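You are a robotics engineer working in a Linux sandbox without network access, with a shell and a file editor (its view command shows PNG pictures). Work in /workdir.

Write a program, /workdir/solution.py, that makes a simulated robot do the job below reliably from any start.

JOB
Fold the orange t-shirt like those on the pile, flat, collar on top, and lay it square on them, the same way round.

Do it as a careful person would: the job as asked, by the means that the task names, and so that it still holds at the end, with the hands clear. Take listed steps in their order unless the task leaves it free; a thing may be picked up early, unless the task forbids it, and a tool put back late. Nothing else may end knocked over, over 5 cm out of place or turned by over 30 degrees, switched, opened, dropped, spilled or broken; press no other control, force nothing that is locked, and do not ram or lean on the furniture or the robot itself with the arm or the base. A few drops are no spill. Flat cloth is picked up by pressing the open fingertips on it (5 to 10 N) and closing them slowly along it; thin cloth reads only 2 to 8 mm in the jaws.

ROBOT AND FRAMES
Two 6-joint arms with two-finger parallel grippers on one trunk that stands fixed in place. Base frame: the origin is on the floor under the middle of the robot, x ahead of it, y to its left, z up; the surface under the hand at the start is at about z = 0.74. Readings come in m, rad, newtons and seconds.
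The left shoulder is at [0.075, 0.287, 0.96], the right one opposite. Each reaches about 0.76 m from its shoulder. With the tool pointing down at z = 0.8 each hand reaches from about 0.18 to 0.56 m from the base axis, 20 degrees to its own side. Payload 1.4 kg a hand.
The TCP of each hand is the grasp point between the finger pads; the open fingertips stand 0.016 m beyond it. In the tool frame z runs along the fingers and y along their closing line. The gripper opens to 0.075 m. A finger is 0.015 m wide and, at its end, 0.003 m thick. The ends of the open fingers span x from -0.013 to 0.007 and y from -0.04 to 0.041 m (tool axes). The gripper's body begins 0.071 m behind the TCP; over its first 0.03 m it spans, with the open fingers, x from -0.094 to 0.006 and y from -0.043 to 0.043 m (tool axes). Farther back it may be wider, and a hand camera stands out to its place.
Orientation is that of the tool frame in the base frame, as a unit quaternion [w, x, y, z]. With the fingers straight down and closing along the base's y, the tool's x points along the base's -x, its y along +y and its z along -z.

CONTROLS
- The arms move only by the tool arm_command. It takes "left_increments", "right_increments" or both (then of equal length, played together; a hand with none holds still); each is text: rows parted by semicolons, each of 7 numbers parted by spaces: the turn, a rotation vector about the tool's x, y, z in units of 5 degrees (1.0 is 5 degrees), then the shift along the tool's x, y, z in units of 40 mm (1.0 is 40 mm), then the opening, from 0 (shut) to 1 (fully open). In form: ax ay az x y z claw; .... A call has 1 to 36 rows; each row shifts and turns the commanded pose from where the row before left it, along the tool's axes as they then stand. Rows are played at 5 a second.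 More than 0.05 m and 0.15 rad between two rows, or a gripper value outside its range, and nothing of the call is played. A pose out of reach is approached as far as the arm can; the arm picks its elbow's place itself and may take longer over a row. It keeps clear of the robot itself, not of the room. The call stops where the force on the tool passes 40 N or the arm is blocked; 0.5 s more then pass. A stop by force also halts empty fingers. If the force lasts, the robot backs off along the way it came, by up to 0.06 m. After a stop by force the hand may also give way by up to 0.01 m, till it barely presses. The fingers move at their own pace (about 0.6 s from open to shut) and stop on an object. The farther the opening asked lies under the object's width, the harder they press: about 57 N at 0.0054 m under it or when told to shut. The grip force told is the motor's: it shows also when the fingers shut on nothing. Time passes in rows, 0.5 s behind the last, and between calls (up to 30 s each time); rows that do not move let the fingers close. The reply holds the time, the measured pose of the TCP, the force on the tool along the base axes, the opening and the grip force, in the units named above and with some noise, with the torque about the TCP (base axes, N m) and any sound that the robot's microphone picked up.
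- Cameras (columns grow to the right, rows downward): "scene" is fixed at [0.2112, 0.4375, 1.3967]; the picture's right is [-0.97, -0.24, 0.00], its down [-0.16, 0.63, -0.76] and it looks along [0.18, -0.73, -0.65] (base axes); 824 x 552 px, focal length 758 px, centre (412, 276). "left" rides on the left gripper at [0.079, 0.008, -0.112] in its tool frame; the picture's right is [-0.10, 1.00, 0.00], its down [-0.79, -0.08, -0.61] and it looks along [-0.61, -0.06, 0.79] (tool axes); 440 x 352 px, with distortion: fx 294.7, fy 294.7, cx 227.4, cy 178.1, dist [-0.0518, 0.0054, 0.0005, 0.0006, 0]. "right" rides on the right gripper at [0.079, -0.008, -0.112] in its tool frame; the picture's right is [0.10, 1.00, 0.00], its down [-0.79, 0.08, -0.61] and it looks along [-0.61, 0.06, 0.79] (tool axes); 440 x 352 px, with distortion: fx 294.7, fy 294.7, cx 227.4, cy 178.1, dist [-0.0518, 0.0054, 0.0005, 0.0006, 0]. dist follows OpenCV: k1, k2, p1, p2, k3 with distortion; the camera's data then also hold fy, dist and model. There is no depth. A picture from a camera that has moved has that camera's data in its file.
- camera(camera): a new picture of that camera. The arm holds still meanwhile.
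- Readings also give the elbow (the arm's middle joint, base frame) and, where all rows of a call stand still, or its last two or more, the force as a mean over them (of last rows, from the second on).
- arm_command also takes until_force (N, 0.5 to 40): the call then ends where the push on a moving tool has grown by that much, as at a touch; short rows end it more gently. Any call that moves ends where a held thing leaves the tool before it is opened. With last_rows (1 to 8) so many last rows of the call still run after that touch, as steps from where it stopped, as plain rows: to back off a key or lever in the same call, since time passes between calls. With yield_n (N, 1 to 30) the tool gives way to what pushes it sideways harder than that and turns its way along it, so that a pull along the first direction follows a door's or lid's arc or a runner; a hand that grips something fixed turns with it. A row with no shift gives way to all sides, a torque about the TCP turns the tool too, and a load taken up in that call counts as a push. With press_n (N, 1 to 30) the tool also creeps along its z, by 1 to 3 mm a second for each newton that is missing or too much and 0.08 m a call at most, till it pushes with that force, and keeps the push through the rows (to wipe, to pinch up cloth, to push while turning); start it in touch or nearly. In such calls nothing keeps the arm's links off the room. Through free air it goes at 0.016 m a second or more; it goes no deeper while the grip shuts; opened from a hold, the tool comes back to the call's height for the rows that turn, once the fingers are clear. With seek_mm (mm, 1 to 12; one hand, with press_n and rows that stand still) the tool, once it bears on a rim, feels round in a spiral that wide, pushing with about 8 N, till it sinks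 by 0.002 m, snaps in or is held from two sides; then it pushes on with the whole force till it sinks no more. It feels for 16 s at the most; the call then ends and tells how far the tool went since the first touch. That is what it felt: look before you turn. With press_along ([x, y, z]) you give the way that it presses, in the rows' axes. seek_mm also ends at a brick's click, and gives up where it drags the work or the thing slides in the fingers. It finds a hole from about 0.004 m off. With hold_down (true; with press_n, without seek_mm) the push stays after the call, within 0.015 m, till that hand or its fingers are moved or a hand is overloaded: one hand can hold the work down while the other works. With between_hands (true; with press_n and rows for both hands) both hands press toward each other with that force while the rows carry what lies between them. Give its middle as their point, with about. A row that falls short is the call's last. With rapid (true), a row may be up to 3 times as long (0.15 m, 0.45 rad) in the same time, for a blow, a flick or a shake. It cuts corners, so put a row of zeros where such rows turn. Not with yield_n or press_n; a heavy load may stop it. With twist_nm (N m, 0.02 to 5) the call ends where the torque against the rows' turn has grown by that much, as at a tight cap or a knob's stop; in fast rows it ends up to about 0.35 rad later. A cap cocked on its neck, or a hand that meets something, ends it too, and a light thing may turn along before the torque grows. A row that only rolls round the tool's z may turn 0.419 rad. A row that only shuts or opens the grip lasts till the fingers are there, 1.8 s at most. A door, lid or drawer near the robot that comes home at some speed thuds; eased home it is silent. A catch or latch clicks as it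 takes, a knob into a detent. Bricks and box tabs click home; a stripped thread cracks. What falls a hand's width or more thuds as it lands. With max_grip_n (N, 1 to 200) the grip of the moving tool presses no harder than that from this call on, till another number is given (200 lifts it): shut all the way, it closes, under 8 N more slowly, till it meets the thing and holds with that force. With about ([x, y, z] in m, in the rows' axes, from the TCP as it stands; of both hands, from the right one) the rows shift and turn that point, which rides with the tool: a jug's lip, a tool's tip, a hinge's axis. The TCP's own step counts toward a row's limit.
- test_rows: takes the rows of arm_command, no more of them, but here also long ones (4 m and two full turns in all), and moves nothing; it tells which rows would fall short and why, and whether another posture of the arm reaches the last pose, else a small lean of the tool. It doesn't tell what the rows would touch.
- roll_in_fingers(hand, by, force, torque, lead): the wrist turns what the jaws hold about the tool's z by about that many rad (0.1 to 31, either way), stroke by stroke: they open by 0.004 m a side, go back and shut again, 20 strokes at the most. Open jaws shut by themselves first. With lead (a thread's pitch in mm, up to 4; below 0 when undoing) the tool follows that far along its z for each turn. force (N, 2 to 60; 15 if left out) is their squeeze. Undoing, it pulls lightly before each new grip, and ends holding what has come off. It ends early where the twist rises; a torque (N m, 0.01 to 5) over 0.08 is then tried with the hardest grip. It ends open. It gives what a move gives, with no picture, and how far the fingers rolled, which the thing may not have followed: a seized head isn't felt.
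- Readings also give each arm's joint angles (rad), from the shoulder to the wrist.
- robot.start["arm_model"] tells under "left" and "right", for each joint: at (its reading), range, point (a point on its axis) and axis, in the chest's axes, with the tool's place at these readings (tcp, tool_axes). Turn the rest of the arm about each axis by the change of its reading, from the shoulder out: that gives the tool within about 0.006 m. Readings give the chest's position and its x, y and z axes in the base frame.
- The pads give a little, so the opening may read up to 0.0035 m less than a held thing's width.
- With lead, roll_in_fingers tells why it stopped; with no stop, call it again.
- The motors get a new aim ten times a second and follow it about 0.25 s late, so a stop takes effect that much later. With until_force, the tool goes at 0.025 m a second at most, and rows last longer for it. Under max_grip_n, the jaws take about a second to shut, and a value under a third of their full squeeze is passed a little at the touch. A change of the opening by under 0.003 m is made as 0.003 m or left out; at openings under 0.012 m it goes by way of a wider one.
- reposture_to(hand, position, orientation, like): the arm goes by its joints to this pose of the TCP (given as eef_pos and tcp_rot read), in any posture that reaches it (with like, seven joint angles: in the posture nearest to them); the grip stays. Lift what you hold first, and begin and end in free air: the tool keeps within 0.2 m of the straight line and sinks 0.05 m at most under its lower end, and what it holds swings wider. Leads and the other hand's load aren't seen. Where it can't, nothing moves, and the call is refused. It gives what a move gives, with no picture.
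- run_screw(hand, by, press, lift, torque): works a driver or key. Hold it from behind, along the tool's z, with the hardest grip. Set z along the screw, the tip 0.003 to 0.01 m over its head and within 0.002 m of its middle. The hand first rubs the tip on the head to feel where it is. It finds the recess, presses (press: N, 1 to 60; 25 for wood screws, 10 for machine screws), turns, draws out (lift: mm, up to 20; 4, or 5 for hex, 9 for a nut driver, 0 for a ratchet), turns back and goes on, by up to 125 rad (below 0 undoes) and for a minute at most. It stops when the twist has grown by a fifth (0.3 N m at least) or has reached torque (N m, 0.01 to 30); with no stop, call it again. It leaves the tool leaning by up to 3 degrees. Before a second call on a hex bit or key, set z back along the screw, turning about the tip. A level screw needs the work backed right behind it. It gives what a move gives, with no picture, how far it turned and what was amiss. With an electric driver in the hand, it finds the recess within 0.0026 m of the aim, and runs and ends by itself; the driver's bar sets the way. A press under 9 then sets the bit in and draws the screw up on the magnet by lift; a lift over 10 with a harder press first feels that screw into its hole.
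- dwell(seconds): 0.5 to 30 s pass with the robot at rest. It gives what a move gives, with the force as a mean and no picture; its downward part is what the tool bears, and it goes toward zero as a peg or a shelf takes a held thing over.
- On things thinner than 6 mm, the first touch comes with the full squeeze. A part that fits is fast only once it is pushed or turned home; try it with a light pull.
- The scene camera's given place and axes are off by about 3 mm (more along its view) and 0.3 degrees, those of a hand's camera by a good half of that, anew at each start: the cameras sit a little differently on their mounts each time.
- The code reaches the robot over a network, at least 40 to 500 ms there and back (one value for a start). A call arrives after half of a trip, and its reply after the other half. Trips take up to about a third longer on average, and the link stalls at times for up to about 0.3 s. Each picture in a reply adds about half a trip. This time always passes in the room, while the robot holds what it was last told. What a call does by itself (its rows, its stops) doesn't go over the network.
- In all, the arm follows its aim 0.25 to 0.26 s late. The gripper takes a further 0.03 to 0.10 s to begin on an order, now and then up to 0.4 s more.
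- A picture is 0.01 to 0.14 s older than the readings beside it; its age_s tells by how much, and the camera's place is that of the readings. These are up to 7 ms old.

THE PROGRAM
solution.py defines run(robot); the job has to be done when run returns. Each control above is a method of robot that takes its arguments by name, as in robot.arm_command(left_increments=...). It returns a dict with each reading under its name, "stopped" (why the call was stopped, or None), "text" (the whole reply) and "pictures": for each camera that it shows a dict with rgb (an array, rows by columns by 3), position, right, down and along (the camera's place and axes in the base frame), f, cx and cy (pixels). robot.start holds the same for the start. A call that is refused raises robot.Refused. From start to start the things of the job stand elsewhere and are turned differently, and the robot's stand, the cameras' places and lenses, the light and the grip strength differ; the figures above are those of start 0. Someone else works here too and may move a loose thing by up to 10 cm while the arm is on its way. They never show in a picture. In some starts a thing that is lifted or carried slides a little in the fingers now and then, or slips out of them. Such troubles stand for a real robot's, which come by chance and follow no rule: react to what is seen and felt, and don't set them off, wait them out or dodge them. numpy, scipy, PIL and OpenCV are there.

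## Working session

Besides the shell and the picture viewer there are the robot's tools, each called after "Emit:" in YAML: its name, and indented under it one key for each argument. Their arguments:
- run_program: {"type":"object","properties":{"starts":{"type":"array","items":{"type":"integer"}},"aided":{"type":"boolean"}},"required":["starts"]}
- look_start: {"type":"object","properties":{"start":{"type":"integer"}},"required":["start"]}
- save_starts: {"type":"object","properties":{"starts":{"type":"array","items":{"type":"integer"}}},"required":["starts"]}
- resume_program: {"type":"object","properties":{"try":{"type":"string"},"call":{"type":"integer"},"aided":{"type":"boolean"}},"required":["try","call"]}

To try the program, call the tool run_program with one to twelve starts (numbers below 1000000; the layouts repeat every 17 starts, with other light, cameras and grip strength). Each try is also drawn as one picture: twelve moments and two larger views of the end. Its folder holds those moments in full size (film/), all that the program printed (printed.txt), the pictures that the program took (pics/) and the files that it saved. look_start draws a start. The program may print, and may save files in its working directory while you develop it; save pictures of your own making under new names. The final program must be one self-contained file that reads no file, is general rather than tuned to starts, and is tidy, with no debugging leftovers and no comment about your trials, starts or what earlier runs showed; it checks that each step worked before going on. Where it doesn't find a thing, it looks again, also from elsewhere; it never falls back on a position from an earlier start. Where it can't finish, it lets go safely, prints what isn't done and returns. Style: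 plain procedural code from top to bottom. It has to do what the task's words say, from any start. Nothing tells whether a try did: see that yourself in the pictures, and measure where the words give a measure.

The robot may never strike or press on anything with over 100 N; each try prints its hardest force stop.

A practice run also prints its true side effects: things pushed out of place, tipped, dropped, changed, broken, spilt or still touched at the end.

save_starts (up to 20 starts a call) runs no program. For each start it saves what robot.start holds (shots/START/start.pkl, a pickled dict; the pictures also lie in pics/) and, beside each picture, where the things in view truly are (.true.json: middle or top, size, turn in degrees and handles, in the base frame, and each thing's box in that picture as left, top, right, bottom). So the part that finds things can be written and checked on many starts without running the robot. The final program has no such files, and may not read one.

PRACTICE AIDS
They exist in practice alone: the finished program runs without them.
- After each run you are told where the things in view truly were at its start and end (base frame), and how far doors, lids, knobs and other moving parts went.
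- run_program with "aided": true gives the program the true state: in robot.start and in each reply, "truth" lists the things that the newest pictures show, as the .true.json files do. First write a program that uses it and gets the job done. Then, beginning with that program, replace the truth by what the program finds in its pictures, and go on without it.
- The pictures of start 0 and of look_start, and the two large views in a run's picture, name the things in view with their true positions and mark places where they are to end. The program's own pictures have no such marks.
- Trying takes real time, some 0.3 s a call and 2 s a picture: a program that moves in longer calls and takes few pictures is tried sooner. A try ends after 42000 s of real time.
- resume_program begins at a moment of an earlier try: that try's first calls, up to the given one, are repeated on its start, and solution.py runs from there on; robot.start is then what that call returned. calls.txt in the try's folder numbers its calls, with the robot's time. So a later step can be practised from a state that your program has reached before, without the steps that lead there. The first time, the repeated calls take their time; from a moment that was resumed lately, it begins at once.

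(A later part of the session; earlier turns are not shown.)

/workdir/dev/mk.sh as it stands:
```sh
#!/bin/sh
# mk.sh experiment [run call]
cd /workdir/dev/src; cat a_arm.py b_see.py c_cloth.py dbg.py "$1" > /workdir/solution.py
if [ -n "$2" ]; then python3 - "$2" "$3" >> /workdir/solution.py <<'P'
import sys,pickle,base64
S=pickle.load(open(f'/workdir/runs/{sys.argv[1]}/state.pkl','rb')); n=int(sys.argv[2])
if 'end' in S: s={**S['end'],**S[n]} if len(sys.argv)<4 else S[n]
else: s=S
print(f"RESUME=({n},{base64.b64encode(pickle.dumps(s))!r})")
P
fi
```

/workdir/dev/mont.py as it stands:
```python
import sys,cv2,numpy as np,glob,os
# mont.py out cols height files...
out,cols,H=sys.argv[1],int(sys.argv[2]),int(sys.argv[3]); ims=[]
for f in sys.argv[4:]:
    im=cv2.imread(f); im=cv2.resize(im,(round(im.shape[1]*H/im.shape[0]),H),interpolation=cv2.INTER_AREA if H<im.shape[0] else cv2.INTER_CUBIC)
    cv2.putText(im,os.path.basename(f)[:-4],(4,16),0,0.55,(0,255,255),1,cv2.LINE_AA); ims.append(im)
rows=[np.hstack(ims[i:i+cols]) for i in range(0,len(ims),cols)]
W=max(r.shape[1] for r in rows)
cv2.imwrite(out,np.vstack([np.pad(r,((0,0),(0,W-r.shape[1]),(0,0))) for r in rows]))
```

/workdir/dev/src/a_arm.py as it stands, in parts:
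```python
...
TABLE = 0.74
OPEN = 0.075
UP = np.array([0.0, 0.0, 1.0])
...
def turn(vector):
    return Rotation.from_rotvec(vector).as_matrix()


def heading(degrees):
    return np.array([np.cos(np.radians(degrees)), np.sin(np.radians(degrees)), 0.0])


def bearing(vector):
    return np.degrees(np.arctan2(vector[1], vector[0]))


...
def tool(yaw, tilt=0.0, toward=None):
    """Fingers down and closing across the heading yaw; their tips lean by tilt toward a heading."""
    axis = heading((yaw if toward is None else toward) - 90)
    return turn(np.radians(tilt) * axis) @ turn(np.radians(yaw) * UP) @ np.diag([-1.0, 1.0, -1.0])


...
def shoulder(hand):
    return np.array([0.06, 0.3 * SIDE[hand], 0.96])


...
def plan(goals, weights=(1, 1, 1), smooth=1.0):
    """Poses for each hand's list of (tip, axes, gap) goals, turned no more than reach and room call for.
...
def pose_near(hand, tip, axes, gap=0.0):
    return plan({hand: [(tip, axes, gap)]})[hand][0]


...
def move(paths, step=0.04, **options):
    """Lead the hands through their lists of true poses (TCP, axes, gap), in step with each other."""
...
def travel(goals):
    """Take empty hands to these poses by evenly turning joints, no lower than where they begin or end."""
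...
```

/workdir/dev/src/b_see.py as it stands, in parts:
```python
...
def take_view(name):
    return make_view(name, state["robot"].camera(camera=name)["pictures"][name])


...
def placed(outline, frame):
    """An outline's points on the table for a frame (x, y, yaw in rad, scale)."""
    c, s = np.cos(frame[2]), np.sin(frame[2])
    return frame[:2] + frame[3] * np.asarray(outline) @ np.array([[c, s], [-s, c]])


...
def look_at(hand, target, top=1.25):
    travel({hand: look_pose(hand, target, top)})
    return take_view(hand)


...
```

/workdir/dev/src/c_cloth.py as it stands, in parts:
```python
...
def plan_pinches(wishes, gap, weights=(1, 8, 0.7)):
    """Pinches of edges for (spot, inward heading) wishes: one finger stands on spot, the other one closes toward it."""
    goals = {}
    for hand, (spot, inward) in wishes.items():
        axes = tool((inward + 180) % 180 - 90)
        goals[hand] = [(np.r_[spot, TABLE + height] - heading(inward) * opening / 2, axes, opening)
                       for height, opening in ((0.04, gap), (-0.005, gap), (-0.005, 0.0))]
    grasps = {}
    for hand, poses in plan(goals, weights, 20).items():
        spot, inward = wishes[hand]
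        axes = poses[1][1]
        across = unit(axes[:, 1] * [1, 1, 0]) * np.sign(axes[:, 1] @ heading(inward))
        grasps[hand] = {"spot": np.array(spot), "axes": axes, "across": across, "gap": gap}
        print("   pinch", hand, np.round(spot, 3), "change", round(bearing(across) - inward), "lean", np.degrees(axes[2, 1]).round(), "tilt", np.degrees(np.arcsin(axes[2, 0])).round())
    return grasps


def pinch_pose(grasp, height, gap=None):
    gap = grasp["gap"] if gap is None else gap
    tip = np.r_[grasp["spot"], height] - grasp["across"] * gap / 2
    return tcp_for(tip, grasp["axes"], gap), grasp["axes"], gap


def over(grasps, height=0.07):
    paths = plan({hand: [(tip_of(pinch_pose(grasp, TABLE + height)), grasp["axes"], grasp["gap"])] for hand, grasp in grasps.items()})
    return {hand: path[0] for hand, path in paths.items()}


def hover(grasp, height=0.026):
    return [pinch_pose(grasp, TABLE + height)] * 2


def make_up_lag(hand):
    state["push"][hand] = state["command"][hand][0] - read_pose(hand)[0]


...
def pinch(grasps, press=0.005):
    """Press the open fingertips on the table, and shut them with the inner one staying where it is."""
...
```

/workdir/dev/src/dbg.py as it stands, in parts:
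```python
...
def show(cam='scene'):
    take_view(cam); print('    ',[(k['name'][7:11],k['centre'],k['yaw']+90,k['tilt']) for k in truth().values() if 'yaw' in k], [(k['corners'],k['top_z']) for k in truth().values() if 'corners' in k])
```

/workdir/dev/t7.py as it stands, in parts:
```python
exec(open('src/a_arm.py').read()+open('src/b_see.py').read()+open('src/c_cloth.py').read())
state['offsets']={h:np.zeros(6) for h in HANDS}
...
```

View /workdir/runs/016_start15/film.png

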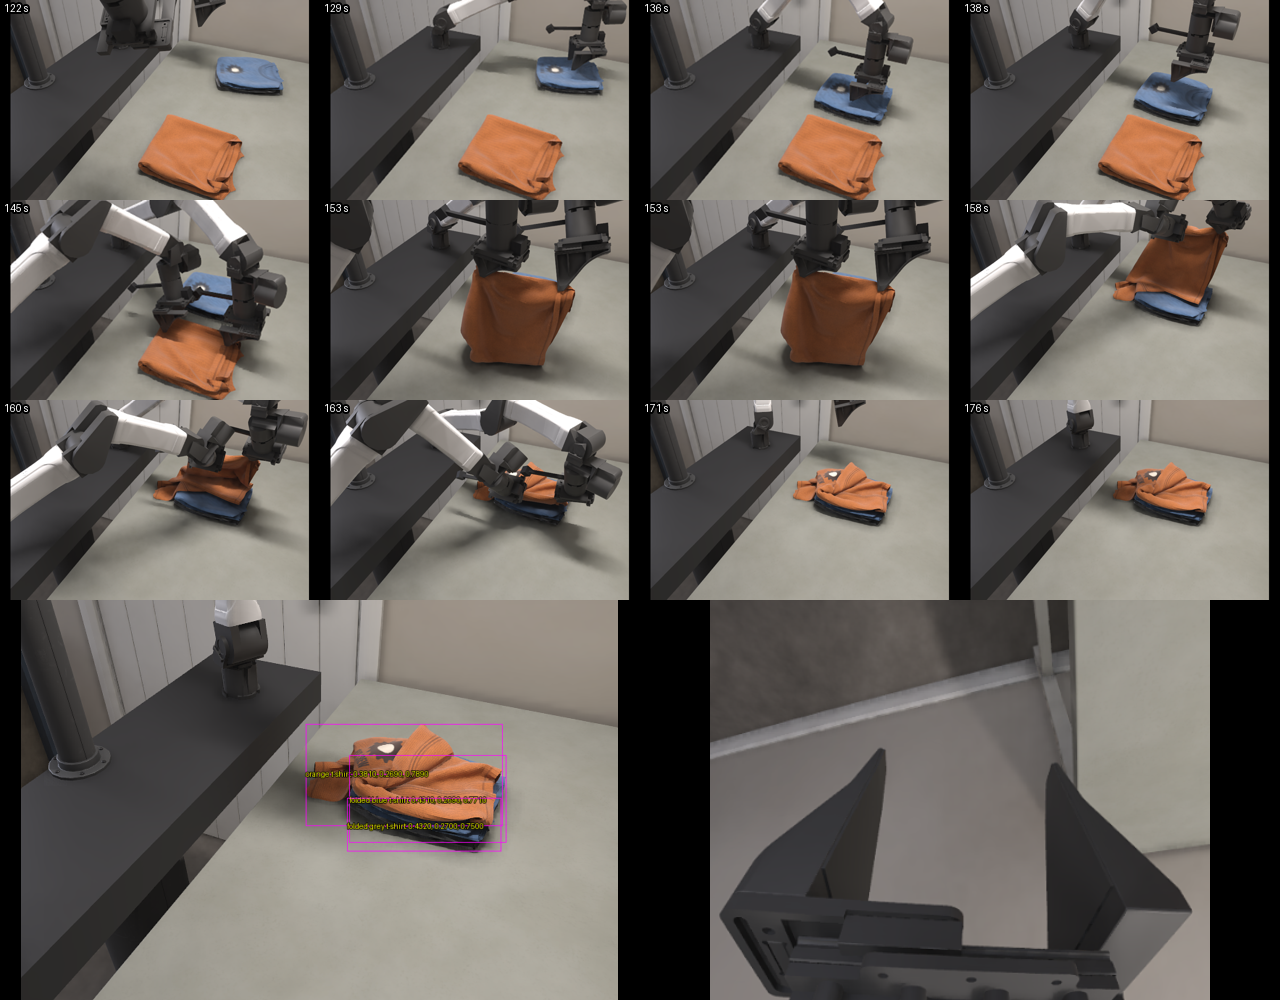

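```bash
cd /workdir/dev; cat > src/x4.py <<'E'
def job():
    hand='left'
    frame=np.array([0.3189,0.0025,-0.0138,1]); yaw=np.degrees(frame[2]); deep=0.064
    G=plan_pinches({hand:(placed([deep,0],frame),yaw-0.01)},0.075); g=G[hand]
    if g['axes'][1,0]<0: g['axes']=turn(np.pi*UP)@g['axes']
    print(g['axes'],tool(-90))
    travel(over(G)); move({hand:hover(g,0.05)}); make_up_lag(hand)
    pinch(G); move({hand:[pinch_pose(g,TABLE,0.0)]})
    take_view(hand)
    up=[(np.r_[placed([deep+a,0],frame),TABLE+z],tool(yaw-90),0.0) for a,z in ((0.002,0.03),(0.01,0.08),(0.025,0.13),(0.04,0.18),(0.055,0.22),(0.06,0.235))]
    move(plan({hand:up}),0.03) or 1/0; show()
    P=np.array([0.515,0.451,np.radians(18),1]); py=18; top=0.781
    L=0.235-deep+0.005
    a=up[-1][0]; b=np.r_[placed([0.122,0],P),top+L+0.03]
    path=[(a+(b-a)*f,tool(yaw-90+(py+90-yaw+90)*min(1,f*1.2),35*f,py),0.0) for f in np.linspace(0,1,16)[1:]]
    move(plan({hand:path},(1,3,1)),0.03) or 1/0; show()
    way=[(0.115,L-0.005),(0.09,L-0.025),(0.05,L-0.06),(0.0,L-0.11),(-0.04,0.04),(-0.062,0.016)]
    goals=[(np.r_[placed([x,0],P),top+z],tool(py+90,40+5*k,py),0.0) for k,(x,z) in enumerate(way)]
    move(plan({hand:goals[:3]}),0.025); show()
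    move(plan({hand:goals[3:]}),0.025); show(); take_view(hand)
    tip,axes,_=goals[-1]
    out=[(tip-heading(py)*d+UP*z,axes,0.03) for d,z in ((0,-0.005),(0,-0.005),(0.03,-0.005),(0.06,-0.005),(0.11,0.0),(0.11,0.1))]
    move(plan({hand:out}),0.025)
    look_at(hand,P[:2]); show()
E
./mk.sh x4.py 011_start15 71; python3 fake.py 15 2>&1 | cut -c1-140 | grep -v "blue\|camera"
```

```text
   pinch left [0.383 0.002] change -13 lean 0.0 tilt 9.0
[[ 0.2357  0.9711  0.0373]
 [ 0.9595 -0.2386  0.1495]
 [ 0.1541  0.0005 -0.9881]] [[-0.  1.  0.]
 [ 1.  0.  0.]
 [ 0.  0. -1.]]
[72] travel t=3.7 w=0 n=15 l tip=[0.35  0.001 0.809] err=[ 0. -0.  0.] F=[-1.  0.  0.] gap=0.075 gf=0
[73]  t=4.8 w=0 n=2 l tip=[0.35  0.001 0.789] err=[-0. -0.  0.] F=[-1.  0.  0.] gap=0.075 gf=0
[74] pinch t=6.1 w=0 n=3 l tip=[0.351 0.    0.743] err=[-0. -0.  8.] F=[-1.  0.  0.] gap=0.075 gf=0
   touch left 3.6 0.004
[75] pinch t=8.4 w=0 n=8 l tip=[ 0.388 -0.008  0.744] err=[-0. -0.  6.] F=[-1.  0.  0.] gap=0.004 gf=0
[76]  t=9.3 w=0 n=1 l tip=[ 0.388 -0.008  0.744] err=[-0. -0.  1.] F=[-1.  0.  0.] gap=0.004 gf=0
[78]  t=12.2 w=0 n=11 l tip=[ 0.448 -0.008  0.981] err=[0. 0. 0.] F=[-1.  0.  0.] gap=0.004 gf=0
[80]  t=19.1 w=0 n=31 l tip=[0.639 0.489 0.998] err=[-0.  0.  0.] F=[-1.  0.  0.] gap=0.004 gf=0
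[82]  t=21.2 w=0 n=7 l tip=[0.569 0.466 0.909] err=[-0.  0. -0.] F=[-1.  0.  0.] gap=0.004 gf=0
[84]  t=23.3 w=0 n=7 l tip=[0.46  0.432 0.809] err=[-0.  0. -0.] F=[-1.  0.  0.] gap=0.004 gf=0
[87]  t=26.4 w=0 n=12 l tip=[0.355 0.4   0.906] err=[-0.  0. -0.] F=[-1.  0.  0.] gap=0.03 gf=0
[88] travel<look_at t=32.7 w=0 n=28 l tip=[0.47  0.415 1.087] err=[-0.  0. -0.] F=[-1.  0.  0.] gap=0.075 gf=0
```

```bash
cd /workdir/dev; python3 - <<'E'
p='src/c_cloth.py'; s=open(p).read()
s=s.replace('''        axes = tool((inward + 180) % 180 - 90)
''','''        easy = 0.6 * bearing(spot - shoulder(hand)[:2])
        axes = tool(easy + (inward - easy) % 180 - 90)
''')
open(p,'w').write(s)
E
sed -i '/axes.\]\[1,0\]<0/d; /print(g\[/d' src/x4.py; ./mk.sh x4.py 011_start15 71; python3 fake.py 15 2>&1 | cut -c1-140 | head -2
```

```text
   pinch left [0.383 0.002] change 0 lean -0.0 tilt 0.0
[72] travel t=3.5 w=0 n=14 l tip=[ 0.35  -0.008  0.81 ] err=[-0.  0. -0.] F=[-1.  0.  0.] gap=0.075 gf=0
```

Emit:
resume_program:
  try: "011_start15"
  call: 71
  aided: true

```text
start 15: the program ran to its end; ended at 163 s after 19 calls; force stops 0; side effects: none; picture: runs/017_start15/film.png
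truly, at the start (base frame, m): orange t-shirt middle [0.493, -0.005, 0.742], its own corners (two of the hem, then the upper outer ends) [[0.231, -0.184, 0.742], [0.236, 0.181, 0.743], [0.624, 0.267, 0.743], [0.616, -0.282, 0.743]], the middle of its top edge [0.717, -0.009, 0.742], 100% lying open; folded blue t-shirt middle [0.515, 0.451, 0.771], turned -72.0 degrees; folded grey t-shirt middle [0.517, 0.458, 0.75], turned -74.0 degrees
truly, at the end (base frame, m): orange t-shirt middle [0.527, 0.439, 0.799], its own corners (two of the hem, then the upper outer ends) [[0.618, 0.477, 0.783], [0.615, 0.4, 0.801], [0.549, 0.479, 0.803], [0.543, 0.397, 0.801]], the middle of its top edge [0.637, 0.441, 0.789], 24% lying open; folded blue t-shirt middle [0.515, 0.451, 0.771], turned -72.0 degrees; folded grey t-shirt middle [0.517, 0.458, 0.75], turned -74.0 degrees
   pinch left [0.383 0.002] change 0 lean -0.0 tilt 0.0
[72] travel t=129.0 w=3 n=14 l tip=[ 0.347 -0.011  0.811] err=[-3. -3.  1.] F=[-3.  3. -1.] gap=0.075 gf=0
[73]  t=130.1 w=4 n=2 l tip=[ 0.346 -0.01   0.793] err=[-4. -1.  3.] F=[-0. -1.  2.] gap=0.075 gf=0
[74] pinch t=131.8 w=13 n=4 l tip=[ 0.348 -0.005  0.746] err=[-6.  2. 12.] F=[-4. -1. 20.] gap=0.0745 gf=0
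   touch left 4.8 0.004
[75] pinch t=134.2 w=51 n=8 l tip=[ 0.384 -0.003  0.746] err=[-9.  3.  9.] F=[-4. -0. 15.] gap=0.0077 gf=50
[76]  t=135.1 w=71 n=1 l tip=[ 0.383 -0.005  0.748] err=[-5.  4.  4.] F=[ 0. -3.  8.] gap=0.0077 gf=50
[77]  camera {'camera': 'left'} w=77
[78]  t=138.6 w=127 n=10 l tip=[ 0.442 -0.009  0.977] err=[-6. -1. -5.] F=[ 3. -5.  1.] gap=0.0075 gf=49
[79] show camera {'camera': 'scene'} w=131
     [] [([[0.392, -0.083, 0.975], [0.486, -0.071, 0.805], [0.489, 0.059, 0.789], [0.389, 0.07, 0.962]], 1.005)]
[80]  t=146.1 w=230 n=31 l tip=[0.635 0.488 0.995] err=[-4. -1. -3.] F=[-5. -2. -2.] gap=0.0073 gf=47
[81] show camera {'camera': 'scene'} w=234
     [('blue', [0.515, 0.451, 0.771], 18.0, 0), ('grey', [0.517, 0.458, 0.75], 16.0, 0)] [([[0.638, 0.388, 0.905], [0.693, 0.421, 0.982], [0.63, 0.575, 0.953], [0.589, 0.562, 0.956]], 1.013)]
[82]  t=148.7 w=259 n=7 l tip=[0.56  0.463 0.896] err=[ -8.  -3. -13.] F=[ 2.  1. -1.] gap=0.0073 gf=47
[83] show camera {'camera': 'scene'} w=263
     [('blue', [0.515, 0.451, 0.771], 18.0, 0), ('grey', [0.517, 0.458, 0.75], 16.0, 0)] [([[0.591, 0.364, 0.851], [0.677, 0.414, 0.758], [0.645, 0.542, 0.773], [0.523, 0.551, 0.876]], 0.916)]
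[84]  t=151.3 w=301 n=7 l tip=[0.457 0.434 0.804] err=[-3.  2. -5.] F=[1. 1. 2.] gap=0.007 gf=47
[85] show camera {'camera': 'scene'} w=314
     [('blue', [0.515, 0.451, 0.771], 18.0, 0), ('grey', [0.517, 0.458, 0.75], 16.0, 0)] [([[0.484, 0.347, 0.83], [0.647, 0.39, 0.784], [0.634, 0.515, 0.791], [0.435, 0.525, 0.805]], 0.851)]
[86]  camera {'camera': 'left'} w=336
[87]  t=155.3 w=384 n=12 l tip=[0.357 0.399 0.909] err=[ 1. -1.  1.] F=[ 0.  0. -1.] gap=0.03 gf=0
[88] travel<look_at t=161.7 w=386 n=28 l tip=[0.471 0.412 1.085] err=[ 1. -3. -2.] F=[-2.  1. -2.] gap=0.0745 gf=0
[89] look_at camera {'camera': 'left'} w=387
[90] show camera {'camera': 'scene'} w=388
     [('blue', [0.515, 0.451, 0.771], 18.0, 0), ('grey', [0.517, 0.458, 0.75], 16.0, 0)] [([[0.446, 0.323, 0.804], [0.65, 0.389, 0.782], [0.641, 0.513, 0.792], [0.429, 0.528, 0.808]], 0.832)]
```

```bash
cd /workdir/runs/017_start15; python3 ../../dev/mont.py /tmp/m.png 3 400 $(ls pics/*.png | tail -8)
```

```text
(no output)
```

View /tmp/m.png

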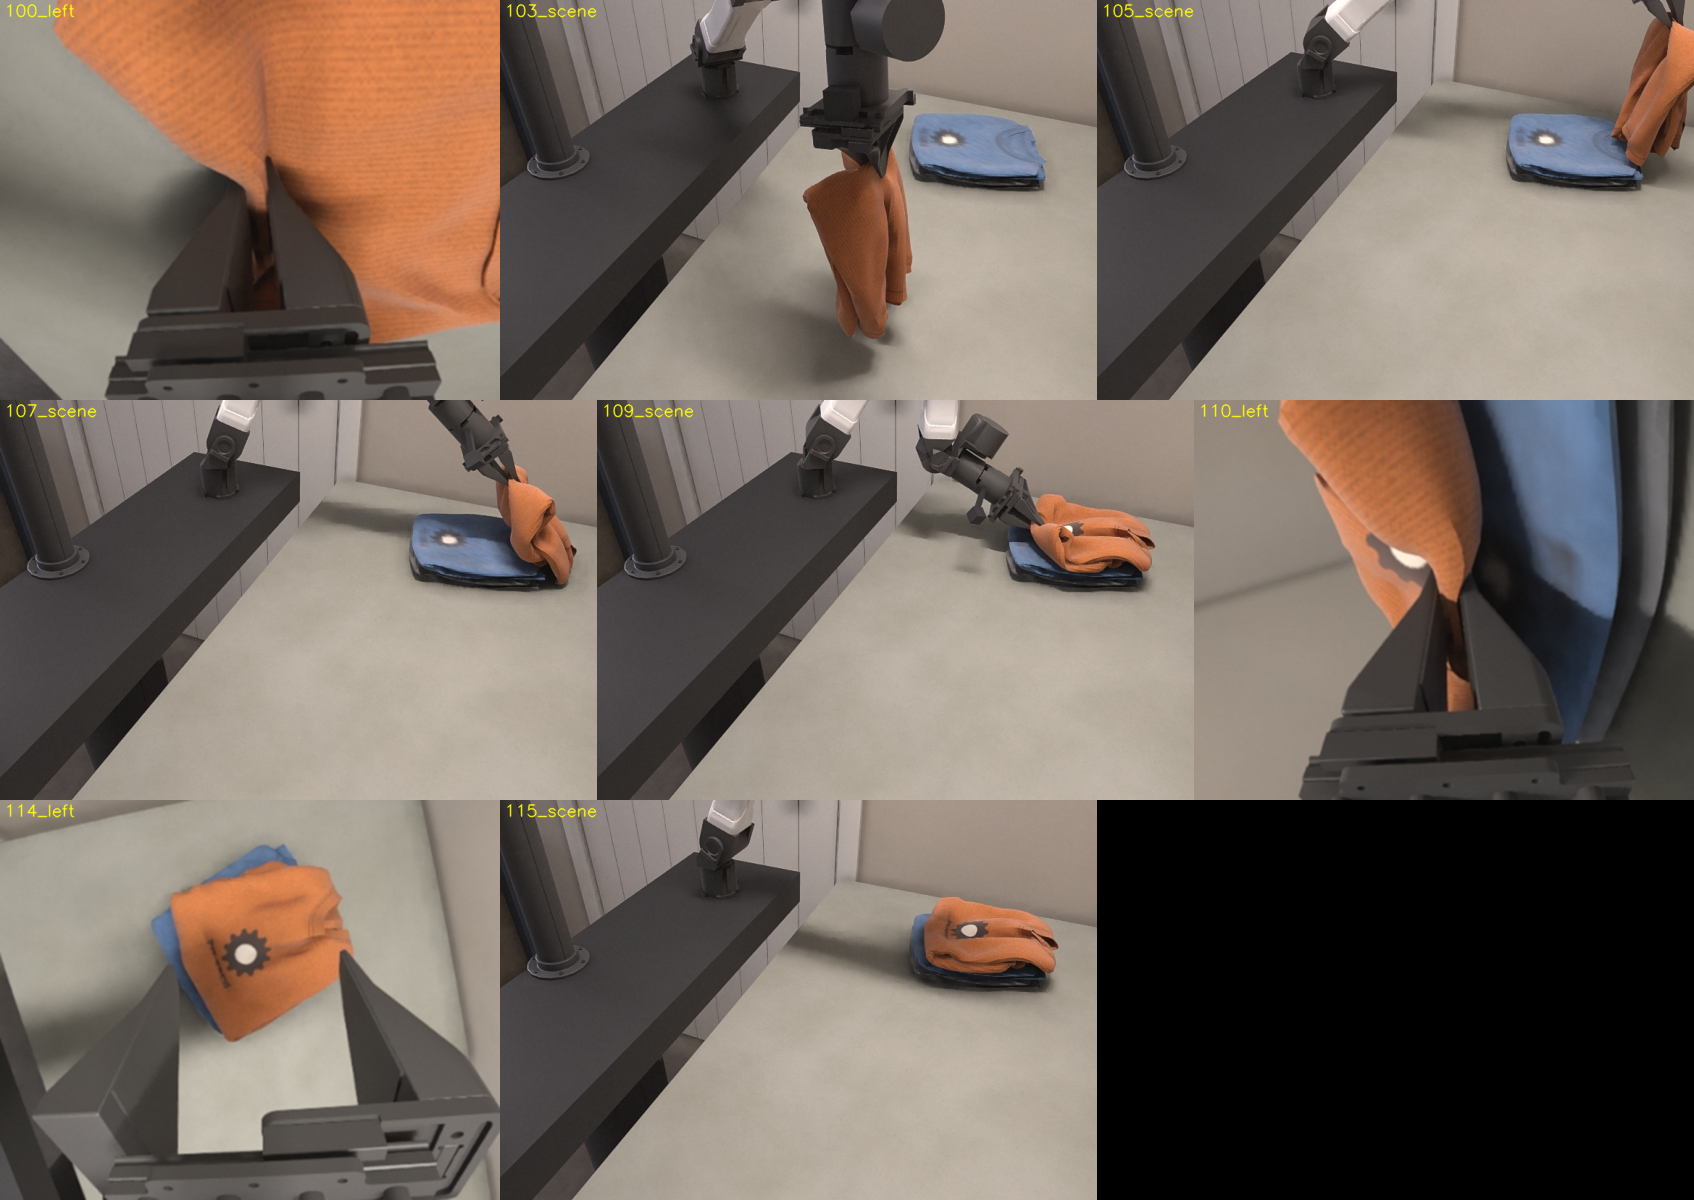

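```bash
cd /workdir/dev; cat > src/x5.py <<'E'
def job():
    hand='left'
    def at(x,y,yaw,z): return pose_near(hand,np.array([x,y,z]),tool(yaw),OPEN)
    A=np.array([0.515,0.451,70]); B=np.array([0.42,0.33,-20])
    travel({hand:at(*A,0.9)}); move({hand:[at(*A,0.84)]*2}); make_up_lag(hand)
    move({hand:[at(*A,z) for z in (0.81,0.79,0.775)]}); show(); take_view(hand)
    for f0,f1 in ((0,0.3),(0.3,1)):
        move({hand:[at(*(A+(B-A)*f),0.775) for f in np.linspace(f0,f1,5)[1:]]},0.025); show()
    take_view(hand)
    move({hand:[at(*B,0.82),at(*B,0.88)]}); show()
E
./mk.sh x5.py 017_start15 90; python3 fake.py 15 2>&1 | cut -c1-150 | tail -2
```

```text
[102] show camera {'camera': 'scene'} w=1
     [('blue', [0.515, 0.451, 0.771], 18.0, 0), ('grey', [0.517, 0.458, 0.75], 16.0, 0)] [([[0.231, -0.184, 0.742], [0.616, -0.282, 0.743], [0.624, 0.
```

Emit:
resume_program:
  try: "017_start15"
  call: 90
  aided: true

```text
start 15: the program ran to its end; ended at 179 s after 12 calls; force stops 0; side effects: none; picture: runs/018_start15/film.png
truly, at the start (base frame, m): orange t-shirt middle [0.493, -0.005, 0.742], its own corners (two of the hem, then the upper outer ends) [[0.231, -0.184, 0.742], [0.236, 0.181, 0.743], [0.624, 0.267, 0.743], [0.616, -0.282, 0.743]], the middle of its top edge [0.717, -0.009, 0.742], 100% lying open; folded blue t-shirt middle [0.515, 0.451, 0.771], turned -72.0 degrees; folded grey t-shirt middle [0.517, 0.458, 0.75], turned -74.0 degrees
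truly, at the end (base frame, m): orange t-shirt middle [0.475, 0.362, 0.78], its own corners (two of the hem, then the upper outer ends) [[0.615, 0.374, 0.782], [0.506, 0.266, 0.746], [0.522, 0.354, 0.793], [0.438, 0.318, 0.769]], the middle of its top edge [0.524, 0.283, 0.746], 26% lying open; folded blue t-shirt middle [0.515, 0.45, 0.771], turned -72.0 degrees; folded grey t-shirt middle [0.517, 0.458, 0.75], turned -74.0 degrees
[91] travel t=167.9 w=414 n=23 l tip=[0.524 0.454 0.902] err=[-2.  1.  1.] F=[-2. -1. -1.] gap=0.0745 gf=0
[92]  t=169.3 w=415 n=3 l tip=[0.523 0.452 0.841] err=[-3. -1.  1.] F=[-4. -2. -0.] gap=0.0745 gf=0
[93]  t=170.8 w=424 n=3 l tip=[0.522 0.449 0.786] err=[-8. -4. 11.] F=[-1.  1. 15.] gap=0.0745 gf=0
[94] show camera {'camera': 'scene'} w=429
     [('blue', [0.515, 0.451, 0.771], 18.0, 0), ('grey', [0.517, 0.458, 0.75], 16.0, 0)] [([[0.446, 0.323, 0.804], [0.651, 0.39, 0.784], [0.642, 0.511, 0.796], [0.423, 0.518, 0.801]], 0.822)]
[95]  camera {'camera': 'left'} w=436
[96]  t=173.2 w=467 n=4 l tip=[0.512 0.429 0.785] err=[11. 12. 11.] F=[ 3.  5. 21.] gap=0.0747 gf=0
[97] show camera {'camera': 'scene'} w=472
     [('blue', [0.515, 0.451, 0.771], 18.0, 0), ('grey', [0.517, 0.458, 0.75], 16.0, 0)] [([[0.428, 0.327, 0.801], [0.638, 0.367, 0.789], [0.583, 0.537, 0.786], [0.434, 0.53, 0.794]], 0.821)]
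[98]  t=176.1 w=520 n=8 l tip=[0.457 0.348 0.776] err=[22. 19.  7.] F=[ 5.  3. 13.] gap=0.075 gf=2
[99] show camera {'camera': 'scene'} w=524
     [('blue', [0.515, 0.451, 0.771], 18.0, 0), ('grey', [0.517, 0.458, 0.75], 16.0, 0)] [([[0.507, 0.236, 0.746], [0.625, 0.373, 0.791], [0.488, 0.498, 0.814], [0.347, 0.358, 0.769]], 0.824)]
[100]  camera {'camera': 'left'} w=531
[101]  t=178.5 w=552 n=4 l tip=[0.437 0.33  0.874] err=[ 4.  1. -4.] F=[ 0.  1. -1.] gap=0.0745 gf=0
[102] show camera {'camera': 'scene'} w=553
     [('blue', [0.515, 0.45, 0.771], 18.0, 0), ('grey', [0.517, 0.458, 0.75], 16.0, 0)] [([[0.506, 0.234, 0.745], [0.624, 0.371, 0.791], [0.487, 0.497, 0.813], [0.343, 0.361, 0.763]], 0.823)]
```

```bash
cd /workdir; ls; ls dev dev/src; cat dev/mk.sh; cat dev/src/a_arm.py
```

```text
dev
pics
runs
shots
solution.py
start0
dev:
camerr.py
e1.py
e2.py
e3.py
env.py
fake.py
gm_left.npy
gm_right.npy
kin.py
lib.py
lib0.py
lib1.py
lib2.py
log.pkl
mk.sh
mont.py
src
state.pkl
t.py
t10.py
t11.py
t12.py
t2.py
t3.py
t4.py
t5.py
t6.py
t7.py
t8.py
t9.py
vis0.py

dev/src:
a_arm.py
b_see.py
c_cloth.py
dbg.py
x1.py
x2.py
x3.py
x4.py
x5.py
x6.py
#!/bin/sh
# mk.sh experiment [run call]
cd /workdir/dev/src; cat a_arm.py b_see.py c_cloth.py dbg.py "$1" > /workdir/solution.py
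if [ -n "$2" ]; then python3 - "$2" "$3" >> /workdir/solution.py <<'P'
import sys,pickle,base64
S=pickle.load(open(f'/workdir/runs/{sys.argv[1]}/state.pkl','rb')); n=int(sys.argv[2])
if 'end' in S: s={**S['end'],**S[n]} if len(sys.argv)<4 else S[n]
else: s=S
print(f"RESUME=({n},{base64.b64encode(pickle.dumps(s))!r})")
P
fi
import cv2
import numpy as np
from scipy.linalg import block_diag
from scipy.spatial.transform import Rotation

HANDS = ("left", "right")
SIDE = {"left": 1, "right": -1}
OTHER = {"left": "right", "right": "left"}
TABLE = 0.74
OPEN = 0.075
UP = np.array([0.0, 0.0, 1.0])

state = {}


class Trouble(Exception):
    """A step has failed; the text tells what is not done."""


# ---------------------------------------------------------------- geometry

def turn(vector):
    return Rotation.from_rotvec(vector).as_matrix()


def heading(degrees):
    return np.array([np.cos(np.radians(degrees)), np.sin(np.radians(degrees)), 0.0])


def bearing(vector):
    return np.degrees(np.arctan2(vector[1], vector[0]))


def unit(vector):
    return vector / (np.linalg.norm(vector, axis=-1, keepdims=True) + 1e-12)


def tool(yaw, tilt=0.0, toward=None):
    """Fingers down and closing across the heading yaw; their tips lean by tilt toward a heading."""
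    axis = heading((yaw if toward is None else toward) - 90)
    return turn(np.radians(tilt) * axis) @ turn(np.radians(yaw) * UP) @ np.diag([-1.0, 1.0, -1.0])


def blend(a, b, share):
    return a @ turn(share * Rotation.from_matrix(a.T @ b).as_rotvec())


# ---------------------------------------------------------------- the arms' build

UPPER_ARM, FOREARM, FOREARM_BEND = 0.264, 0.2523, 0.2409
WRIST, HAND_LENGTH, HAND_OFFSET = 0.074, 0.1664, 0.0439
# Balls that stand for the hand: x, y, z (tool axes), radius, and the way that they follow the opening.
HAND_BALLS = np.array([[x, s * y, z, radius, s * follows] for s in (-1, 1) for x, y, z, radius, follows in (
    (0.003, 0.002, 0.011, 0.01, 0.5), (-0.002, 0.018, -0.02, 0.012, 0.5), (-0.062, 0.023, -0.057, 0.008, 0.5),
    (-0.004, 0.051, -0.053, 0.014, 0), (-0.085, 0.051, -0.068, 0.012, 0))]
    + [[-0.05, 0, -0.11, 0.028, 0], [-0.046, 0, -0.17, 0.036, 0], [0.089, 0, -0.125, 0.012, 0], [0.028, 0, -0.115, 0.013, 0]])
FINGERTIPS = [0, 5]
SAG = np.array([0, 0.01, 0, 0.025, 0, 0])
STAND_FRONT, STAND_TOP = 0.163, 0.864


def shoulder(hand):
    return np.array([0.06, 0.3 * SIDE[hand], 0.96])


def joints(hand, position, axes):
    """Joint angles for tool poses, and how far the elbow has to stretch."""
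    x, y, z = axes[..., 0], axes[..., 1], axes[..., 2]
    wrist = position - HAND_LENGTH * z - HAND_OFFSET * x - shoulder(hand)
    swing = np.arctan2(wrist[..., 1], wrist[..., 0])
    c, s = np.cos(swing), np.sin(swing)
    pitch = np.arctan2(-z[..., 2], z[..., 0] * c + z[..., 1] * s)
    yaw = np.arcsin(np.clip(z[..., 1] * c - z[..., 0] * s, -1, 1))
    back = np.stack([np.sin(pitch) * c, np.sin(pitch) * s, np.cos(pitch)], -1)
    roll = np.arctan2((y * back).sum(-1), -(x * back).sum(-1))
    out = np.hypot(wrist[..., 0], wrist[..., 1]) - 0.02 - WRIST * np.cos(pitch)
    high = wrist[..., 2] + WRIST * np.sin(pitch)
    stretch = np.hypot(out, high)
    span, rise = np.clip(stretch, 0.05, UPPER_ARM + FOREARM - 1e-6), np.arctan2(high, out)
    upper = rise + np.arccos(np.clip((UPPER_ARM ** 2 + span ** 2 - FOREARM ** 2) / (2 * UPPER_ARM * span), -1, 1))
    fore = rise - np.arccos(np.clip((FOREARM ** 2 + span ** 2 - UPPER_ARM ** 2) / (2 * FOREARM * span), -1, 1))
    fore = fore - FOREARM_BEND
    return np.stack([swing, np.pi / 2 - upper, upper - fore, pitch + fore, yaw, roll], -1), stretch


def links_of(hand, angles):
    """The places of shoulder, elbow and wrist, the way the wrist points, and the normal of the arm's plane."""
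    swing, lift, elbow, pitch = (angles[..., k, None] for k in range(4))
    out = np.cos(swing) * [1, 0, 0] + np.sin(swing) * [0, 1, 0]
    upper = np.pi / 2 - lift
    fore = upper - elbow
    ways = [np.cos(a) * out + np.sin(a) * UP for a in (upper, fore + FOREARM_BEND, fore - pitch)]
    root = shoulder(hand) + 0.02 * out
    bend = root + UPPER_ARM * ways[0]
    return root, bend, bend + FOREARM * ways[1], ways[2], np.cross(UP, out)


def tool_pose(hand, angles):
    """Tool poses for joint angles."""
    _, _, wrist, way, across = links_of(hand, angles)
    yaw, roll = angles[..., 4, None], angles[..., 5, None]
    back = np.cross(way, across)
    z = np.cos(yaw) * way + np.sin(yaw) * across
    x = -np.cos(roll) * back + np.sin(roll) * np.cross(back, z)
    return wrist + WRIST * way + HAND_LENGTH * z + HAND_OFFSET * x, np.stack([x, np.cross(z, x), z], -1)


def balls_of(hand, position, axes, gap):
    """Centres and radii of balls that fill the hand and the arm, for true poses, as the controller sees them."""
    angles = joints(hand, position - state["local"][hand], axes)[0] - state["offsets"][hand]
    position, axes = tool_pose(hand, angles)
    local = HAND_BALLS[:, :3] + np.multiply.outer(gap, HAND_BALLS[:, 4:] * [0, 1, 0])
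    root, bend, wrist, way, across = links_of(hand, angles)
    arm = [(wrist, 0.03), (wrist + WRIST * way + 0.063 * np.cross(way, across), 0.036), (bend, 0.07)]
    arm += [(bend + f * (wrist - bend), 0.045) for f in (0.25, 0.5, 0.75)]
    arm += [(bend + f * (root - bend), 0.045) for f in (0.25, 0.5)]
    centres = np.concatenate([position[..., None, :] + np.einsum("...ij,...kj->...ki", axes, local),
                              np.stack([centre for centre, _ in arm], -2)], -2)
    return centres, np.r_[HAND_BALLS[:, 3], [radius for _, radius in arm]]


def overlaps(a, b):
    """By how many metres each pair from two sets of balls is closer than it should be."""
    apart = np.linalg.norm(a[0][..., :, None, :] - b[0][..., None, :, :], axis=-1)
    return (0.018 + a[1][:, None] + b[1] - apart).reshape(*apart.shape[:-2], -1)


def shifted(hand, position, axes, offsets):
    """The pose that results when the joints stand off by these angles."""
    angles = joints(hand, position, axes)[0]
    (p0, r0), (p1, r1) = tool_pose(hand, angles), tool_pose(hand, angles + offsets)
    return position + p1 - p0, r1 @ np.swapaxes(r0, -1, -2) @ axes


def strains(hand, position, axes, gap):
    """By how many metres true poses overstep the arm's reach, its joints' ends, the stand and the table."""
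    angles, stretch = joints(hand, position - state["local"][hand], axes)
    angles = angles - state["offsets"][hand]
    centres, radii = balls = balls_of(hand, position, axes, gap)
    front, top = centres[..., 0] - STAND_FRONT, centres[..., 2] - STAND_TOP
    stand = np.where((front > 0) & (top > 0), np.hypot(front, top), np.maximum(front, top))
    table = np.delete(TABLE - 0.004 + radii - centres[..., 2], FINGERTIPS, -1)
    reach = np.stack([0.19 - stretch, stretch - 0.508, 0.2 * (-1.2 - angles[..., 1])], -1)
    return np.concatenate([reach, 0.2 * (np.abs(angles[..., 3:]) - [1.5, 1.45, 2.0]), radii - stand, table], -1), balls


def tcp_for(tip, axes, gap=0.0):
    """The TCP that puts the middle between the fingertips over tip, their lowest corner at its height."""
    lever = axes @ np.array([-0.003, 0, 0.016])
    lever[..., 2] -= 0.01 * np.abs(axes[..., 2, 0]) + (gap / 2 + 0.002) * np.abs(axes[..., 2, 1])
    return tip - lever


def tip_of(pose):
    return pose[0] - tcp_for(np.zeros(3), pose[1], pose[2])


def plan(goals, weights=(1, 1, 1), smooth=1.0):
    """Poses for each hand's list of (tip, axes, gap) goals, turned no more than reach and room call for.

    The weights tell how much a turn about the vertical, the tool's x and the tool's y is shunned.
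    """
    hands, count = list(goals), max(len(path) for path in goals.values())
    tips, wanted, gaps = ({hand: np.array([path[min(k, len(path) - 1)][part] for k in range(count)])
                           for hand, path in goals.items()} for part in range(3))
    size = 3 * len(hands)

    def poses_of(turns):
        poses = {}
        for k, hand in enumerate(hands):
            yaw, lean, tilt = (turn((turns[..., 3 * k + i, None] * axis).reshape(-1, 3)).reshape(*turns.shape[:-1], 3, 3)
                               for i, axis in enumerate((UP, [1, 0, 0], [0, 1, 0])))
            axes = yaw @ wanted[hand] @ lean @ tilt
            poses[hand] = tcp_for(tips[hand], axes, gaps[hand]), axes, gaps[hand]
        return poses

    def faults_of(turns):
        faults, balls = zip(*[strains(hand, *pose) for hand, pose in poses_of(turns).items()])
        return np.concatenate(faults + ((overlaps(*balls),) if len(balls) == 2 else ()), -1)

    prior = np.kron(np.eye(count), np.diag(np.tile(weights, len(hands)) ** 2))
    steps = np.kron(np.diff(np.eye(count), axis=0), np.eye(size))
    prior = prior + smooth ** 2 * steps.T @ steps
    turns = np.zeros((count, size))
    for round_ in range(45):
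        faults = faults_of(turns + 1e-4 * np.eye(size + 1, size, -1)[:, None])
        softness = 0.0012 + 0.01 * 0.85 ** round_
        costs = 0.15 * np.logaddexp(0, faults / softness)
        slopes = (costs[1:] - costs[0]) / 1e-4
        normal = prior + block_diag(*np.einsum("ink,jnk->nij", slopes, slopes))
        step = -np.linalg.solve(normal, prior @ turns.ravel() + np.einsum("ink,nk->ni", slopes, costs[0]).ravel())
        turns += 0.6 * step.reshape(count, size) / max(1, np.abs(step).max() / 0.25)
    worst = faults_of(turns).max(-1)
    if worst.max() > 0.004:
        raise Trouble("out of reach: " + ", ".join(f"{hand} hand at {tips[hand][worst.argmax()].round(2)}" for hand in hands))
    return {hand: list(zip(*poses)) for hand, poses in poses_of(turns).items()}


def pose_near(hand, tip, axes, gap=0.0):
    return plan({hand: [(tip, axes, gap)]})[hand][0]


# ---------------------------------------------------------------- moving

def read_pose(hand):
    w, x, y, z = state["reply"][hand + "_tcp_rot"]
    return np.array(state["reply"][hand + "_eef_pos"]), Rotation.from_quat([x, y, z, w]).as_matrix()


def gap_of(hand):
    return state["reply"][hand + "_finger_gap"]


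def true_pose(hand):
    position, axes = shifted(hand, *read_pose(hand), state["offsets"][hand])
    return position + state["local"][hand], axes, gap_of(hand)


def to_command(hand, pose):
    position, axes = shifted(hand, pose[0] - state["local"][hand], pose[1], -state["offsets"][hand])
    return position + state["push"][hand], axes, pose[2]


def aim_of(hand):
    """The true pose that the hand was last sent to."""
    position, axes, gap = state["command"][hand]
    position, axes = shifted(hand, position - state["push"][hand], axes, state["offsets"][hand])
    return position + state["local"][hand], axes, gap


def rows_between(a, b, step):
    angle = Rotation.from_matrix(a[1].T @ b[1]).magnitude()
    return max(1, int(np.ceil(max(np.linalg.norm(b[0] - a[0]) / step, angle / 0.145) - 0.02)))


def move(paths, step=0.04, **options):
    """Lead the hands through their lists of true poses (TCP, axes, gap), in step with each other."""
    length = max(len(path) for path in paths.values())
    poses = {hand: [state["command"][hand]] for hand in paths}
    for k in range(length):
        goals = {hand: to_command(hand, path[min(k, len(path) - 1)]) for hand, path in paths.items()}
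        count = max(rows_between(poses[hand][-1], goals[hand], step) for hand in paths)
        for hand, b in goals.items():
            a = poses[hand][-1]
            poses[hand] += [(a[0] + (b[0] - a[0]) * f, blend(a[1], b[1], f), a[2] + (b[2] - a[2]) * f)
                            for f in np.arange(1, count + 1) / count]
    for first in range(0, len(next(iter(poses.values()))) - 1, 36):
        rows = {}
        for hand in paths:
            part = poses[hand][first:first + 37]
            rows[hand + "_increments"] = ";".join(row_text(a, b) for a, b in zip(part, part[1:]))
            state["command"][hand] = part[-1]
        reply = state["reply"] = state["robot"].arm_command(**rows, **options)
        if reply["stopped"] or "out of reach" in reply["text"]:
            for hand in paths:
                state["command"][hand] = (*read_pose(hand), state["command"][hand][2])
            return False
    return True


def row_text(a, b):
    angles = np.degrees(Rotation.from_matrix(a[1].T @ b[1]).as_rotvec()) / 5
    shift = a[1].T @ (b[0] - a[0]) / 0.04
    return " ".join(f"{value:.5f}" for value in (*angles, *shift, np.clip(b[2] / OPEN, 0, 1)))


def travel(goals):
    """Take empty hands to these poses by evenly turning joints, no lower than where they begin or end."""
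    paths = {}
    for hand, goal in goals.items():
        state["local"][hand], state["push"][hand] = np.zeros(3), np.zeros(3)
        start = aim_of(hand)
        a, b = joints(hand, *start[:2])[0], joints(hand, *goal[:2])[0]
        positions, axes = tool_pose(hand, a + (b - a) * np.linspace(0, 1, 121)[1:-1, None])
        lowest = min(start[0][2], goal[0][2])
        paths[hand] = [start] + [(np.maximum(p, [-1, -1, lowest]), r, goal[2]) for p, r in zip(positions, axes)] + [goal]
    keep = [0]
    for k in range(1, 120):
        if any(rows_between(path[keep[-1]], path[k + 1], 0.045) > 1 for path in paths.values()):
            keep.append(k)
    return move({hand: [path[k] for k in keep[1:] + [120]] for hand, path in paths.items()}, 0.048)


def parked(hand):
    return np.array([0.3, 0.45 * SIDE[hand], 0.95]), tool(20 * SIDE[hand], 15), OPEN


def begin(robot):
    state.update(robot=robot, reply=robot.start, offsets={}, local={}, push={}, command={})
    for hand in HANDS:
        state["offsets"][hand] = SAG.copy()
        state["local"][hand], state["push"][hand] = np.zeros(3), np.zeros(3)
        state["command"][hand] = (*read_pose(hand), min(gap_of(hand), OPEN))
```

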